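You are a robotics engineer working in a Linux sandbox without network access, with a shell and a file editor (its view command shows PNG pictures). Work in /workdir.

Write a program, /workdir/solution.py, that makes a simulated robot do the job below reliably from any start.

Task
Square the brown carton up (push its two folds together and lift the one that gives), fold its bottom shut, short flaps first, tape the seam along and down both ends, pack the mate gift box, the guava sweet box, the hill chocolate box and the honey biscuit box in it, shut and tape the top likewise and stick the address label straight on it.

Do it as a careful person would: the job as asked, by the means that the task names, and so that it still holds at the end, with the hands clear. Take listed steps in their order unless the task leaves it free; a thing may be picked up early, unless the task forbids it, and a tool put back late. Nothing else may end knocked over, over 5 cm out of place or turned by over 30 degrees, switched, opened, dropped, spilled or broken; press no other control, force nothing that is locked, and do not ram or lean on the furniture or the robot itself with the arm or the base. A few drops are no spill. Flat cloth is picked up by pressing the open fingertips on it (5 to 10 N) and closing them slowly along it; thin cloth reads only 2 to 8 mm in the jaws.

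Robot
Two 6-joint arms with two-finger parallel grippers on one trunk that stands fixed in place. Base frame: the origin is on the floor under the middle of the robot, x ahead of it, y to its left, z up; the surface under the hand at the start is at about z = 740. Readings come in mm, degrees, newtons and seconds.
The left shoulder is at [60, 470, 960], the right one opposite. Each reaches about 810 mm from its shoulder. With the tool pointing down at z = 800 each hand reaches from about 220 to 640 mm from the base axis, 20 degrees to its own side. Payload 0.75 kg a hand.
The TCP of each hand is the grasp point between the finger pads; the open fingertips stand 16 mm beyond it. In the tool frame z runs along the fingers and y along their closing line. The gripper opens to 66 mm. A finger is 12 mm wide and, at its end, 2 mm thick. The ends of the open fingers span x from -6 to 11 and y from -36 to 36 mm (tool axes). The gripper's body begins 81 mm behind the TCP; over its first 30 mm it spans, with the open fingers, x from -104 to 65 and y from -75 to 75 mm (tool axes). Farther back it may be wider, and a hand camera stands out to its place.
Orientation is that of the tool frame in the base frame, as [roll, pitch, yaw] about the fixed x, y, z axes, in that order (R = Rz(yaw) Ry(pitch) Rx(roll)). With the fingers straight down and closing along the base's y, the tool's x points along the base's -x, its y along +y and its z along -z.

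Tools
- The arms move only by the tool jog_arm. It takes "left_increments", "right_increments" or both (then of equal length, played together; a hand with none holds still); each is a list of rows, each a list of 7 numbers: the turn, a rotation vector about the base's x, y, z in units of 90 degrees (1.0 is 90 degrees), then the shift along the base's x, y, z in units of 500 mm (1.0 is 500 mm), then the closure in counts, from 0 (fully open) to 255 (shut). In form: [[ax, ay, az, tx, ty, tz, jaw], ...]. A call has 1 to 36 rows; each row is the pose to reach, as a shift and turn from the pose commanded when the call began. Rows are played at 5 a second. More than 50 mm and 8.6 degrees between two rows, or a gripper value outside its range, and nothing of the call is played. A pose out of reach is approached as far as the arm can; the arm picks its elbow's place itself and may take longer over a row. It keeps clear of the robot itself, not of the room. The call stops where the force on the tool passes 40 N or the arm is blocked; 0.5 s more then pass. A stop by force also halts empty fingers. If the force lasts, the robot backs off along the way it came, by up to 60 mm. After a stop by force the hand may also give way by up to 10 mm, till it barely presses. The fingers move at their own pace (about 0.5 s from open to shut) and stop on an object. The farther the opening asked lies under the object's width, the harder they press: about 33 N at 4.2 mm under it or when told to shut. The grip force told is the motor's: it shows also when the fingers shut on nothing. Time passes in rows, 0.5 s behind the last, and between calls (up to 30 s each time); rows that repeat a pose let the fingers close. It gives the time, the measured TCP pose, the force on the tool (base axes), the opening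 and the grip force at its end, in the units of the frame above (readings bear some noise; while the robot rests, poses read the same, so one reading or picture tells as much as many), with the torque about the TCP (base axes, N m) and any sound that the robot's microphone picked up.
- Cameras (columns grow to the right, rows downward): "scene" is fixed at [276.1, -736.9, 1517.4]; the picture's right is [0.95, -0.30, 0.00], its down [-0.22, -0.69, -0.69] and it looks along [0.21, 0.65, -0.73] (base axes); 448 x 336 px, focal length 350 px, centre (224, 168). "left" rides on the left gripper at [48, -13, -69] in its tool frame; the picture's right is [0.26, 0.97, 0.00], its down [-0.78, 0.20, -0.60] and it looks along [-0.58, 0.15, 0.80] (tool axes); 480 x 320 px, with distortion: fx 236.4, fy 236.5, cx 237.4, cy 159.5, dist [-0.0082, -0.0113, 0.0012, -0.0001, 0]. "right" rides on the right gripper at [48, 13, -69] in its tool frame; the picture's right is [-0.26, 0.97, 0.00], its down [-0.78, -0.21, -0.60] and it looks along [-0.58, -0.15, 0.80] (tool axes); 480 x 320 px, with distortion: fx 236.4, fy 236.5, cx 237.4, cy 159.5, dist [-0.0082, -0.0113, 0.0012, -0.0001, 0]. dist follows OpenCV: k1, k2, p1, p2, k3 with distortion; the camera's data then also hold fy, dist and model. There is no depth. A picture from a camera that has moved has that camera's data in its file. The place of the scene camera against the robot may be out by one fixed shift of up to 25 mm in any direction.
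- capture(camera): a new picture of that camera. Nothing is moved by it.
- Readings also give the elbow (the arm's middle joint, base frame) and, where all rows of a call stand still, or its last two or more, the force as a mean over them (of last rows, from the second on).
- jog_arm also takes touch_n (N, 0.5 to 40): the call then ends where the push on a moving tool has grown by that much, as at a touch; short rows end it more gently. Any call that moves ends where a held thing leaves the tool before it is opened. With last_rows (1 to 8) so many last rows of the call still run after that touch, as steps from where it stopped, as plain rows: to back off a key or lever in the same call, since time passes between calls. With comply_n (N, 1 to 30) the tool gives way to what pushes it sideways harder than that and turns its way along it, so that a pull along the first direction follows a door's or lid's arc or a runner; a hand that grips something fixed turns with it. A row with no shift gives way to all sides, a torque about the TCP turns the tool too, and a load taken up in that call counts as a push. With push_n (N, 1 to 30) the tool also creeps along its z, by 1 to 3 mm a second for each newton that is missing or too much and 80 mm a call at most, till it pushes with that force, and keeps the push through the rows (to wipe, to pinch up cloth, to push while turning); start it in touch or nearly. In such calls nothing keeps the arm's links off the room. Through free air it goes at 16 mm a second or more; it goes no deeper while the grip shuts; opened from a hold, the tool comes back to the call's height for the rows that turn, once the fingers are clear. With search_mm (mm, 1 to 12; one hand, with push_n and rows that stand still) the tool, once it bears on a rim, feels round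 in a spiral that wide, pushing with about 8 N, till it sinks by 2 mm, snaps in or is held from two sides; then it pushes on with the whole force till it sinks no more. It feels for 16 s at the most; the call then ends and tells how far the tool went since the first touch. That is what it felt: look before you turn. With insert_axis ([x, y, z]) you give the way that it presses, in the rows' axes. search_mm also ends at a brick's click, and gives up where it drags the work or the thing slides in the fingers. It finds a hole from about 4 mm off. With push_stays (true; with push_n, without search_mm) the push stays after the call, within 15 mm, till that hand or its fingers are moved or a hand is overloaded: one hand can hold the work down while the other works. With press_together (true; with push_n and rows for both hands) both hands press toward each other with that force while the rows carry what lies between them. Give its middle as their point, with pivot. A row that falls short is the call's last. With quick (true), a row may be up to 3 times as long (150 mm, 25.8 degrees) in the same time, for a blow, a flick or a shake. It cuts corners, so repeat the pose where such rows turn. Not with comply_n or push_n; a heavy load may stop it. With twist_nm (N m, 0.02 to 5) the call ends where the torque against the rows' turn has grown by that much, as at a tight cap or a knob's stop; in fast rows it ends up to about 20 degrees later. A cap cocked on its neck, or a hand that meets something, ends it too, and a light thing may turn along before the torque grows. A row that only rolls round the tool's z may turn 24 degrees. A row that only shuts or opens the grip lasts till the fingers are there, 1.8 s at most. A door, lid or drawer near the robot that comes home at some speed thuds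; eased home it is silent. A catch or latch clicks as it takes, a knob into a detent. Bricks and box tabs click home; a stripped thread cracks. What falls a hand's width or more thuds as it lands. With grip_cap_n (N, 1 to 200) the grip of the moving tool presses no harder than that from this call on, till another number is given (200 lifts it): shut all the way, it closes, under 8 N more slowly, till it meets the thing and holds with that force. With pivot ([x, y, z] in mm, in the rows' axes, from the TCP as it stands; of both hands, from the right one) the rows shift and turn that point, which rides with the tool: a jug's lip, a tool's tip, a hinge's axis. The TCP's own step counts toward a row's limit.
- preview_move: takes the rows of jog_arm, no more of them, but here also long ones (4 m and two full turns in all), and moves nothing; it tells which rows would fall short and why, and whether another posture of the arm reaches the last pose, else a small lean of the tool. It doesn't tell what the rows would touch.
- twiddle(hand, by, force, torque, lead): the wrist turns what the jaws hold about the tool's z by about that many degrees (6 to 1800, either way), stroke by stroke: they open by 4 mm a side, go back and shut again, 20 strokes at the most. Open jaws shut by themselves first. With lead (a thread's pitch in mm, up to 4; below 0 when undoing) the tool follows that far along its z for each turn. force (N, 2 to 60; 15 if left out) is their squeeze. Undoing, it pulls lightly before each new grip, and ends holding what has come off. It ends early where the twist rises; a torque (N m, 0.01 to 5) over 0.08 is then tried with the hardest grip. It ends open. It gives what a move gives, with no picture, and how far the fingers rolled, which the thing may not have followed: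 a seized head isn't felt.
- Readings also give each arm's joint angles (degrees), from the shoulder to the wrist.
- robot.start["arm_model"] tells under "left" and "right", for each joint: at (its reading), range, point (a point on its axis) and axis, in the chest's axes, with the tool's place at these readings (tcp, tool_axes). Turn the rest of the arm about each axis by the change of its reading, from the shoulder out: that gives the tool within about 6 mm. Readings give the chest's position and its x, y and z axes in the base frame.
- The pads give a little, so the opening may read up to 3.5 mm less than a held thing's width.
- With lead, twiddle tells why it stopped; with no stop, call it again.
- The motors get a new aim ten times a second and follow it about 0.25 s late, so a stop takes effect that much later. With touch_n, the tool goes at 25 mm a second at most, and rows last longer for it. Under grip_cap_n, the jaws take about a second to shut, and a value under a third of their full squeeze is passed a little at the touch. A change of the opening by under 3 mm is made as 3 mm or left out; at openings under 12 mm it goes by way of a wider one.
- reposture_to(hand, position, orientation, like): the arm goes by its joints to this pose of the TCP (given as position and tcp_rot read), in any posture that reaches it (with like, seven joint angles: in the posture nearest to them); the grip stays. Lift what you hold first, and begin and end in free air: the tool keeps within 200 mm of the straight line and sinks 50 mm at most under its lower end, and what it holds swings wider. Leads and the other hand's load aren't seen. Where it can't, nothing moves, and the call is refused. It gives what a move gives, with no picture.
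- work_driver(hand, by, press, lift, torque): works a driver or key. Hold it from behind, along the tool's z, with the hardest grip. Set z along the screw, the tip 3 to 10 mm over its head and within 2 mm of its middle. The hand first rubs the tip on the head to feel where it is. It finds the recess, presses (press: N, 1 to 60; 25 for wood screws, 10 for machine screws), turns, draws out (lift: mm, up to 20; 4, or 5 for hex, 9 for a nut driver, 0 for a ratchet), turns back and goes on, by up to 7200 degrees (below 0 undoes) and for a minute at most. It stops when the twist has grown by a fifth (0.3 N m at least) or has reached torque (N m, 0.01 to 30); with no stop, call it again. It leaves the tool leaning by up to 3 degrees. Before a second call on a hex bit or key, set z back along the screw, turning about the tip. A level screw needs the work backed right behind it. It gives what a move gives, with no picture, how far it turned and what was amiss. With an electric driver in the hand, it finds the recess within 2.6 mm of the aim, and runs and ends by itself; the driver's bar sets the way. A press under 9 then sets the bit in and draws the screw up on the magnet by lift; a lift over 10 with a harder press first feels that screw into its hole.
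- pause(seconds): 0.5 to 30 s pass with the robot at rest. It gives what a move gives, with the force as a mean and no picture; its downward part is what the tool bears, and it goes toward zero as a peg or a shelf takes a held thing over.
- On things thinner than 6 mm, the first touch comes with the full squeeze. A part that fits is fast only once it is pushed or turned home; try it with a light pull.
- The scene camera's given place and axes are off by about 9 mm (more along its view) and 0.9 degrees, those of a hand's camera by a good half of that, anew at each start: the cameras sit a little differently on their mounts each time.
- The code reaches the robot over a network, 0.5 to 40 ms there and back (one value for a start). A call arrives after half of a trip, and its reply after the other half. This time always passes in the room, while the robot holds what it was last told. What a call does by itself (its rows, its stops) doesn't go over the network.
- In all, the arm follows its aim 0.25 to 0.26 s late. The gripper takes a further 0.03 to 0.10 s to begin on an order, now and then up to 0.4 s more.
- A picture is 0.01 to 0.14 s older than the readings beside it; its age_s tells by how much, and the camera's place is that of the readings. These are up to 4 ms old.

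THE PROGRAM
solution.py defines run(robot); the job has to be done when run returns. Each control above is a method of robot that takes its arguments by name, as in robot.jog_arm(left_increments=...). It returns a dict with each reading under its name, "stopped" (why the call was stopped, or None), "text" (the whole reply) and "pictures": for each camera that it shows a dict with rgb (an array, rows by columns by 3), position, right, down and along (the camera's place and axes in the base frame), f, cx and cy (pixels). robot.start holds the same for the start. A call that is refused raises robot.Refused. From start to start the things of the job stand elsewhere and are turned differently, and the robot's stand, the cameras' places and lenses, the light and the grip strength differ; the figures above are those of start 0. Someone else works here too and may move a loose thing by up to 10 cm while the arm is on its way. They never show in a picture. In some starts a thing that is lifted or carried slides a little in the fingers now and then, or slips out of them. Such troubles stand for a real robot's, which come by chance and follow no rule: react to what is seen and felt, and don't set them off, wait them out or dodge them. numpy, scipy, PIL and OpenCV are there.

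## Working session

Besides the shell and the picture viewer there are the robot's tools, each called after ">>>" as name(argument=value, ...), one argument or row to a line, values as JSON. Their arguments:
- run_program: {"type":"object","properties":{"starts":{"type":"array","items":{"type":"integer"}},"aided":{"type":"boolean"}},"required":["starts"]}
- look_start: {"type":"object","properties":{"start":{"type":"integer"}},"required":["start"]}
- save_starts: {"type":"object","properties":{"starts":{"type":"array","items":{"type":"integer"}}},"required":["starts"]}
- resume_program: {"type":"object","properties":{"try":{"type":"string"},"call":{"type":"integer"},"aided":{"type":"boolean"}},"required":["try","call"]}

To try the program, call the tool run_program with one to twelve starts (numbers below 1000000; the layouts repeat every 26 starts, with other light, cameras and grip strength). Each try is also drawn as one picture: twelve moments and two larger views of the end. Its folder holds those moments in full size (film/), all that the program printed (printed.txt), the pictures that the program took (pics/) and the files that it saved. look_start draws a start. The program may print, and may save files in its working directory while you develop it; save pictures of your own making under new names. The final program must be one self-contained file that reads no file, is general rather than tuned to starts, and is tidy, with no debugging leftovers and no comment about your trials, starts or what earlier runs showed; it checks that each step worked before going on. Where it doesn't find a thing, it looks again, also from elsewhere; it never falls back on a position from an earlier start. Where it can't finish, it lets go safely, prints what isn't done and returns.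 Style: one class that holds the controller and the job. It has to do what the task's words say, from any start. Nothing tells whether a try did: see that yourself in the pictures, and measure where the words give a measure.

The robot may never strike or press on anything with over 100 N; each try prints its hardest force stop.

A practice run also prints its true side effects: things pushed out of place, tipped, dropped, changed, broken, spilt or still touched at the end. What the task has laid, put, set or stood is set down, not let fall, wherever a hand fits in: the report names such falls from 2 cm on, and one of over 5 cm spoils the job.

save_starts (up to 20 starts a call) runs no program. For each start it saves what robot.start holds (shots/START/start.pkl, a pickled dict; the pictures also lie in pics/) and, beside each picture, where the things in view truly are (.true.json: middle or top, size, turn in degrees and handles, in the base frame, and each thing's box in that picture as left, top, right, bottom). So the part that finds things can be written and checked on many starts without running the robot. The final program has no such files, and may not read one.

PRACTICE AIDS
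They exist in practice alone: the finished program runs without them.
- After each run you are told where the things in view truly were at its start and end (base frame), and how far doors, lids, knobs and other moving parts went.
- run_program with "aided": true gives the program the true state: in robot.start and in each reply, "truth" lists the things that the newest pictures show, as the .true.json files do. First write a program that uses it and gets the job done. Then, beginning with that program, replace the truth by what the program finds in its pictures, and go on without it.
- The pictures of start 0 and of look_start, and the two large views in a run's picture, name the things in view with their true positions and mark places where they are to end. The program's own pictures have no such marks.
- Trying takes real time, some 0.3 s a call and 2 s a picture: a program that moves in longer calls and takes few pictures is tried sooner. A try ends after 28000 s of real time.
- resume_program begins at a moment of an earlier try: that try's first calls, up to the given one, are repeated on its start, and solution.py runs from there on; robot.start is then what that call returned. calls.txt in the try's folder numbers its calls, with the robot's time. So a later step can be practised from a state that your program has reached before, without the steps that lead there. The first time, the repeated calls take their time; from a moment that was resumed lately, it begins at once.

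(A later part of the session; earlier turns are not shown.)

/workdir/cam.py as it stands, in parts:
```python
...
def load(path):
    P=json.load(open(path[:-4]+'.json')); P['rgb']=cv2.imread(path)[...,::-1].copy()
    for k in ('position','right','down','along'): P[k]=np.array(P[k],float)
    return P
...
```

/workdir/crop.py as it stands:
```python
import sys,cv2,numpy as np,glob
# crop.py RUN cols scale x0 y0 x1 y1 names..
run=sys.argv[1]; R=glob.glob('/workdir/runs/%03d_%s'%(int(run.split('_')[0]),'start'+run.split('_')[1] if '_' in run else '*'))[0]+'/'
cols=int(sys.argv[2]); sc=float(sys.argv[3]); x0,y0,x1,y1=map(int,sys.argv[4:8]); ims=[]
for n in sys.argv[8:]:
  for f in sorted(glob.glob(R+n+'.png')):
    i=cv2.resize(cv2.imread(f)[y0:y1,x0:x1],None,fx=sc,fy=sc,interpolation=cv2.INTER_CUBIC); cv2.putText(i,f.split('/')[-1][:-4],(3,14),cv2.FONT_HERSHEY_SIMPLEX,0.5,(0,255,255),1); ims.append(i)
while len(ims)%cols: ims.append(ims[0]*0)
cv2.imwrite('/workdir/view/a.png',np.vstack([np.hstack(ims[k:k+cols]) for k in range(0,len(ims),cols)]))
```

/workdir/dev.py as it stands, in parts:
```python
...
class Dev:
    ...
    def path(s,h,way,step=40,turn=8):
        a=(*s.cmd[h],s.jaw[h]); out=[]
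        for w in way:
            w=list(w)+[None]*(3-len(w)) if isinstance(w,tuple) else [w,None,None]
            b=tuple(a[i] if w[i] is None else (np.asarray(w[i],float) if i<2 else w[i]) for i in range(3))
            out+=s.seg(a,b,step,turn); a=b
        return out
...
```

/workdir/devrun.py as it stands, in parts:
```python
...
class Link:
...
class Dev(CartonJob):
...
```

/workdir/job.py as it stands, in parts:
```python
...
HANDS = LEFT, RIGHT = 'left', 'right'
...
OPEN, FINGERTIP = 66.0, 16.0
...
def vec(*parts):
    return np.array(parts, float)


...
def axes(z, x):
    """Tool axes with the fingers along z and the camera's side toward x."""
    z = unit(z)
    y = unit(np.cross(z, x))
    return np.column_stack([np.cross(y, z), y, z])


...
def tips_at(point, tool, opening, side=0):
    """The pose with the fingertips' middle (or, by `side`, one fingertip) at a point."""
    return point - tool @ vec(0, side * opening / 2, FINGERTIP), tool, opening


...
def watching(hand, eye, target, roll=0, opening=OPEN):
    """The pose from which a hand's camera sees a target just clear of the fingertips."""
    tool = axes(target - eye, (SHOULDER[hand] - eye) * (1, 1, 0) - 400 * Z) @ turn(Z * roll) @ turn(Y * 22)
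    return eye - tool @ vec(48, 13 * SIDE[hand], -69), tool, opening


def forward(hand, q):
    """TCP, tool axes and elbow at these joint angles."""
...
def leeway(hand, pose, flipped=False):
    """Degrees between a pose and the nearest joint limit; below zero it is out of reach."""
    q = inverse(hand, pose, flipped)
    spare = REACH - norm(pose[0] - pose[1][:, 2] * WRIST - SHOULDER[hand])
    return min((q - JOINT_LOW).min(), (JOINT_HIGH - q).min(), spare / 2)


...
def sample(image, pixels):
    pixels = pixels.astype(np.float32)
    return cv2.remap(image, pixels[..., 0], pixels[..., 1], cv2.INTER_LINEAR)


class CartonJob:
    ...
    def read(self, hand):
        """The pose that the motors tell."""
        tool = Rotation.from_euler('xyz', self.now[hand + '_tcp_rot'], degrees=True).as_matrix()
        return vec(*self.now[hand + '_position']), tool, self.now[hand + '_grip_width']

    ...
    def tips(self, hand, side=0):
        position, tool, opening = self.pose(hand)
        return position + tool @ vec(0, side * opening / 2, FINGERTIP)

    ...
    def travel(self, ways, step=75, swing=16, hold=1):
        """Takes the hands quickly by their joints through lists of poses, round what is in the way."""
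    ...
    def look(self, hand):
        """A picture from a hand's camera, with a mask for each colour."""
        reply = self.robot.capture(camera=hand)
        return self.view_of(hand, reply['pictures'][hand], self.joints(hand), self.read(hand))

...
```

```bash
cd /workdir; python3 crop.py 080 2 3 90 10 330 220 p116 p119 p121 p123
```

```text
(no output)
```

View /workdir/view/a.png

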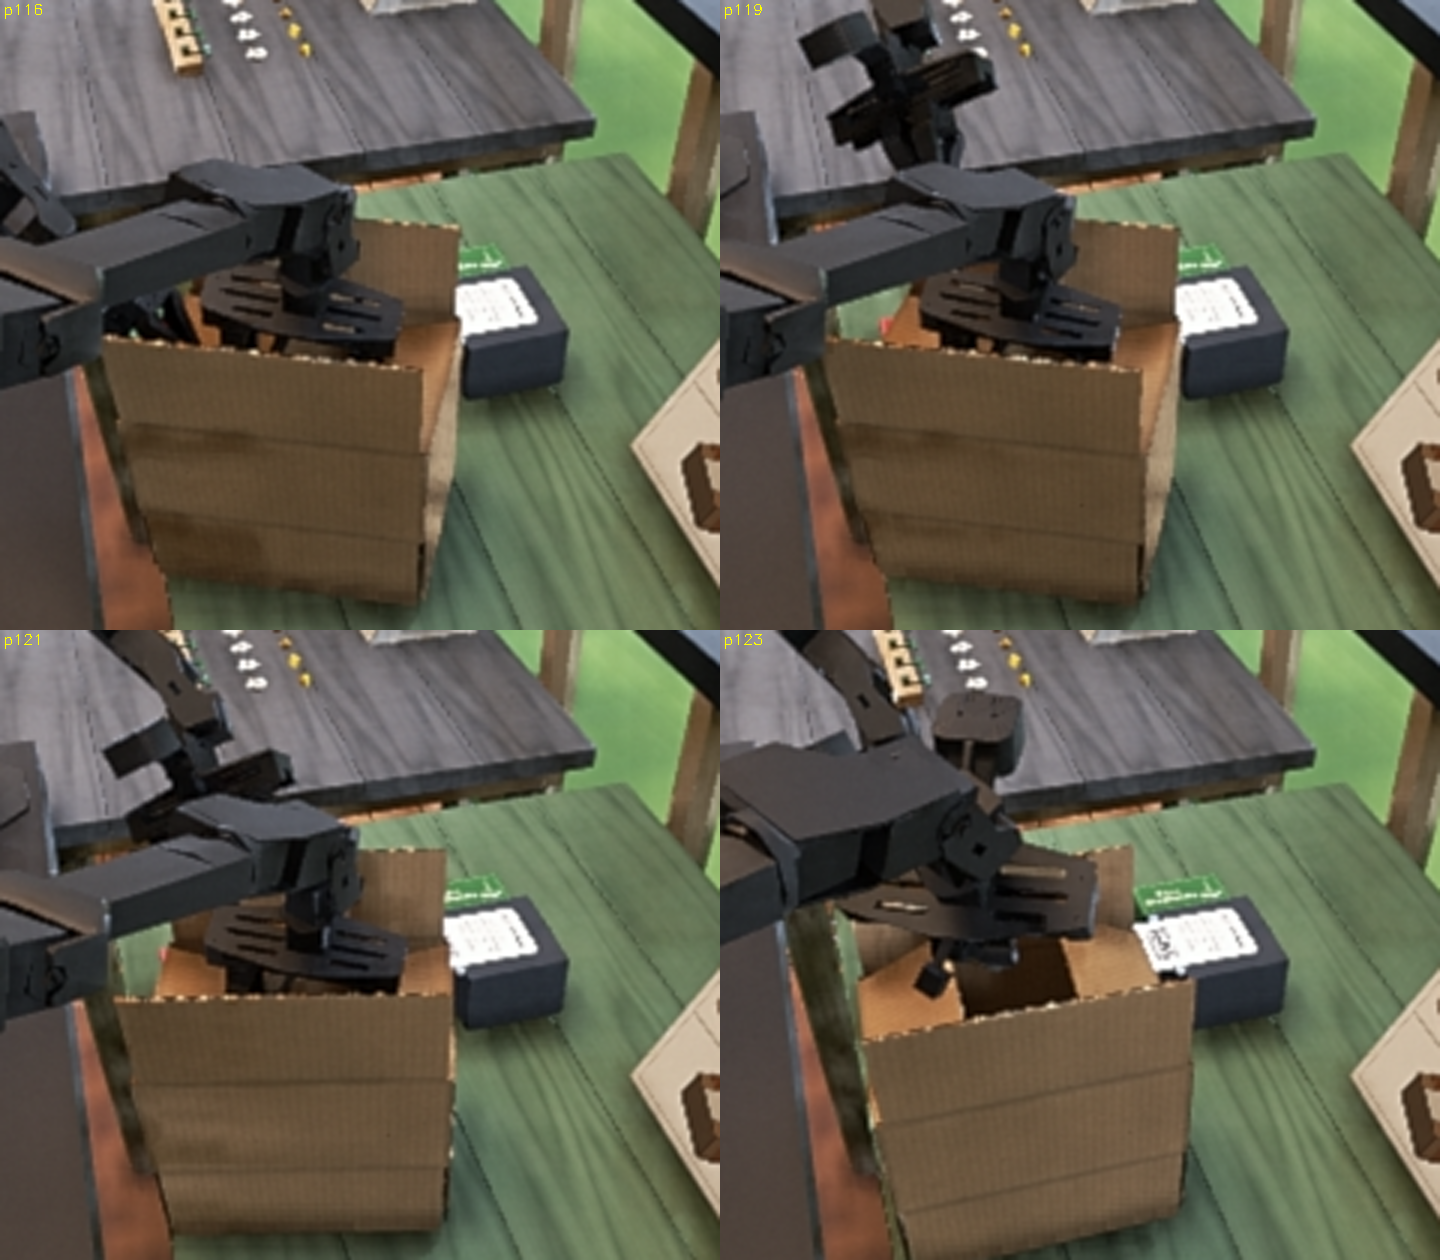

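```bash
cd /workdir; cat > ovl.py <<'E'
import sys,re,glob,json,cv2,itertools
from job import *
# ovl.py RUN pNNN... : overlays gripper boxes on scene peeks
R=glob.glob('/workdir/runs/%03d_*'%int(sys.argv[1]))[0]+'/'
cam=json.load(open(sorted(glob.glob(R+'pics/*scene.json'))[0])); 
Q={}; at={}
for l in open(R+'log.txt'):
    for h,q in re.findall(r'\| (\w) tips[^|]*? q \[([^\]]*)\]',l): Q[h]=np.array(q.split(),float)
    m=re.match(r'\s+P(\d+)',l)
    if m: at[int(m.group(1))]=dict(Q)
A=np.array([cam['right'],cam['down'],cam['along']]); S=5; ims=[]
def pr(P): r=(P-cam['position'])@A.T; return (r[:,:2]/r[:,2:]*cam['f']+(cam['cx'],cam['cy']))*S+S/2-.5
for n in map(int,sys.argv[2:]):
    im=cv2.resize(cv2.imread(R+'p%03d.png'%n),None,fx=S,fy=S,interpolation=cv2.INTER_CUBIC); im=np.uint8(255*(im/255)**.55)
    for h in HANDS:
        p,T,_=forward(h,at[n][h[0]])
        for x,y,d in (((-22,22),(-75,75),(97,121)),((-120,-50),(-25,25),(111,156)),((45,70),(-30,30),(80,125)),((-6,6),(-2,2),(0,1))):
            C=np.array([(a,b,16-c) for a in x for b in y for c in d])@T.T+p; u=pr(C).astype(int)
            for i,j in itertools.combinations(range(8),2):
                if bin(i^j).count('1')==1: cv2.line(im,tuple(u[i]),tuple(u[j]),(0,255,255),1)
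    c=pr(forward(RIGHT,at[n]['r'])[0][None]+Z*60)[0].astype(int); c=np.clip(c,(350,350),(448*S-350,336*S-350)); ims.append(im[c[1]-350:c[1]+350,c[0]-350:c[0]+350])
cv2.imwrite('/workdir/view/a.png',np.hstack(ims))
E
python3 ovl.py 080 119 123 127
```

```text
(no output)
```

View /workdir/view/a.png

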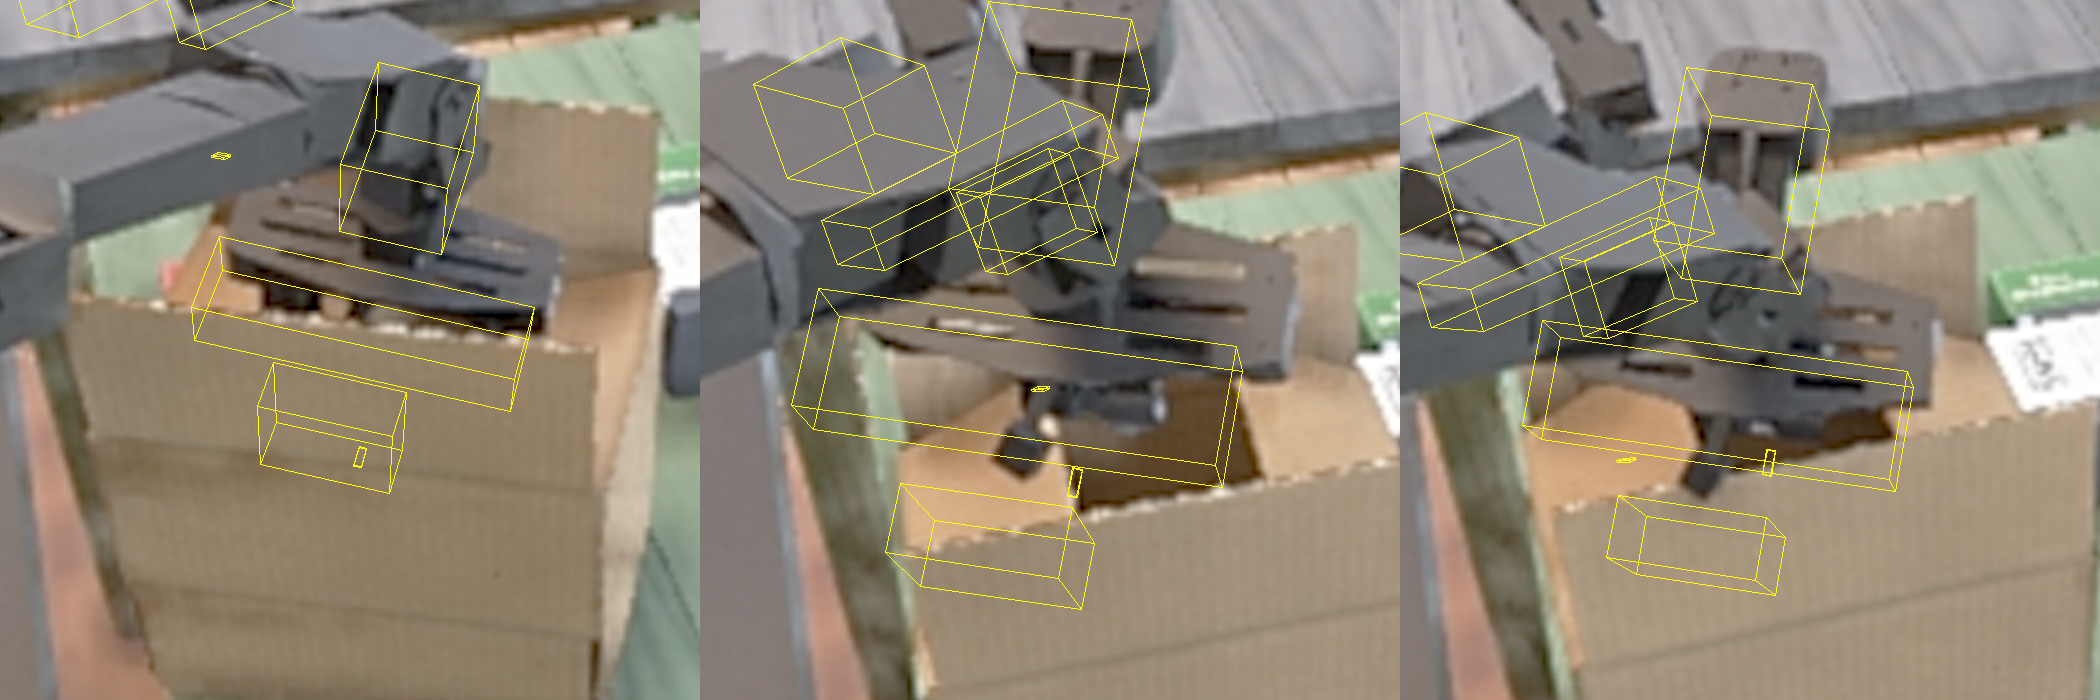

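```bash
cd /workdir; cat > solution.py <<'E'
import sys; sys.path.insert(0,'/workdir')
from devrun import *
def run(robot):
    j=Dev(Link(robot))
    for k,side in enumerate((-X,-Y,X)):
        j.travel({RIGHT:[tips_at(vec(380,-130,930),axes(-Z,side),OPEN if k else 0)], LEFT:[watching(LEFT,vec(380,170,1030),vec(380,-130,1030))]})
        v=j.look(LEFT); pickle.dump((j.read(RIGHT),v),open('g%d.pkl'%k,'wb'))
E
python3 - <<'E'
from job import *
print(leeway(LEFT,watching(LEFT,vec(380,170,1030),vec(380,-130,1030))),[leeway(RIGHT,tips_at(vec(380,-130,930),axes(-Z,s),66)) for s in (-X,-Y,X)])
E
```

```text
49.22187581931888 [43.760826103929475, 43.760826103929475, np.float64(41.73570458895699)]
```

>>> run_program(
  starts=[0],
  aided=true,
)

```text
start 0: the program ran to its end; ended at 6 s after 6 calls; force stops 0; side effects: none; picture: runs/081_start0/film.png
truly, at the start (base frame, mm): brown carton middle [420.0, -165.0, 742.0], turned -90.0 degrees; mate gift box middle [330.0, 25.0, 760.0], turned 0.0 degrees; brown carton inside top [375.0, -165.0, 828.0], turned -90.0 degrees; guava sweet box middle [326.0, 167.0, 757.0], turned 131.0 degrees; hill chocolate box middle [481.0, 93.0, 753.0], turned -162.0 degrees; honey biscuit box middle [497.0, 194.0, 760.0], turned -89.0 degrees; address label middle [590.0, 80.0, 815.0], turned -90.0 degrees; brown carton left bottom flap middle [330.0, -130.0, 749.0], turned to 0.0 degrees (shut 90.0, open 0.0); brown carton front bottom flap middle [326.0, -165.0, 742.0], turned to 0.0 degrees (shut 90.0, open 0.0); brown carton left wall middle [420.0, -130.0, 749.0], turned to 2.0 degrees (shut 90.0, open 0.0); label feeder middle [616.0, 80.0, 777.0], turned -90.0 degrees; brown carton back bottom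 flap middle [326.0, -335.0, 752.0], turned to 0.0 degrees (shut 90.0, open 0.0); brown carton left top flap middle [510.0, -130.0, 749.0], turned to 0.0 degrees (shut 90.0, open 0.0); brown carton front top flap middle [514.0, -165.0, 742.0], turned to 0.0 degrees (shut 90.0, open 0.0); brown carton back wall middle [420.0, -335.0, 752.0], turned to 178.0 degrees (shut 90.0, open 0.0); brown carton right bottom flap middle [330.0, -370.0, 745.0], turned to -0.0 degrees (shut 90.0, open 0.0)
truly, at the end (base frame, mm): mate gift box middle [330.0, 25.0, 760.0], turned 0.0 degrees; brown carton inside top [375.0, -165.0, 828.0], turned -90.0 degrees; guava sweet box middle [326.0, 167.0, 757.0], turned 131.0 degrees; hill chocolate box middle [481.0, 93.0, 753.0], turned -162.0 degrees; honey biscuit box middle [497.0, 194.0, 760.0], turned -89.0 degrees; address label middle [590.0, 80.0, 815.0], turned -90.0 degrees; brown carton left wall middle [420.0, -130.0, 749.0], turned to 2.0 degrees (shut 90.0, open 0.0); brown carton left bottom flap middle [330.0, -130.0, 749.0], turned to 0.0 degrees (shut 90.0, open 0.0); brown carton front bottom flap middle [326.0, -165.0, 742.0], turned to 0.0 degrees (shut 90.0, open 0.0); brown carton left top flap middle [510.0, -130.0, 749.0], turned to 0.0 degrees (shut 90.0, open 0.0); brown carton front top flap middle [514.0, -165.0, 742.0], turned to 0.0 degrees (shut 90.0, open 0.0); brown carton back wall middle [420.0, -335.0, 752.0], turned to 178.0 degrees (shut 90.0, open 0.0); brown carton back bottom flap middle [326.0, -335.0, 752.0], turned to 0.0 degrees (shut 90.0, open 0.0); brown carton back top flap middle [514.0, -335.0, 752.0], turned to 0.0 degrees (shut 90.0, open 0.0); brown carton right wall middle [420.0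, -370.0, 745.0], turned to 2.0 degrees (shut 90.0, open 0.0); brown carton right bottom flap middle [330.0, -370.0, 745.0], turned to -0.0 degrees (shut 90.0, open 0.0)
truly, parts that move: brown carton left bottom flap turns from 90 (shut) to 0 (open) degrees: 0 at the start, 0 to 0 on the way, 0 at the end; brown carton front bottom flap turns from 90 (shut) to 0 (open) degrees: 0 at the start, 0 to 0 on the way, 0 at the end; brown carton left wall turns from 90 (shut) to 0 (open) degrees: 2 at the start, 2 to 2 on the way, 2 at the end; brown carton back bottom flap turns from 90 (shut) to 0 (open) degrees: 0 at the start, 0 to 0 on the way, 0 at the end; brown carton left top flap turns from 90 (shut) to 0 (open) degrees: 0 at the start, 0 to 0 on the way, 0 at the end; brown carton front top flap turns from 90 (shut) to 0 (open) degrees: 0 at the start, 0 to 0 on the way, 0 at the end; brown carton back wall turns from 90 (shut) to 0 (open) degrees: 178 at the start, 178 to 178 on the way, 178 at the end; brown carton right bottom flap turns from 90 (shut) to 0 (open) degrees: -0 at the start, -0 to -0 on the way, -0 at the end
```

```bash
cd /workdir; cat > grip_view.py <<'E'
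import pickle,cv2,sys
from job import *
ims=[]; S=3
for k in range(3):
    pose,v=pickle.load(open('runs/081_start0/g%d.pkl'%k,'rb'))
    pr=lambda P:(lambda r:r[...,:2]/r[...,2:])((P-v.eye)@v.axes@v.lens.T)
    g=np.stack(np.meshgrid(np.arange(-160,160,.5),np.arange(230,-50,-.5)),-1)
    ax=0 if k!=1 else 1
    P=pose[0]+g[...,:1]*pose[1][:,ax]+(16-g[...,1:])*pose[1][:,2]
    im=sample(v.rgb,pr(P))[...,::-1]; im=np.uint8(255*(im/255)**.5).copy()
    for a in range(-160,160,20): cv2.line(im,(2*(a+160),0),(2*(a+160),559),(0,255,255) if a==0 else (255,200,0),1); cv2.putText(im,str(a),(2*(a+160),12),0,.35,(0,0,255))
    for d in range(-40,230,20): cv2.line(im,(0,2*(230-d)),(639,2*(230-d)),(0,255,255) if d==0 else (255,200,0),1); cv2.putText(im,str(d),(0,2*(230-d)),0,.35,(0,0,255))
    ims.append(im)
cv2.imwrite('view/a.png',np.hstack(ims))
E
python3 grip_view.py
```

```text
(no output)
```

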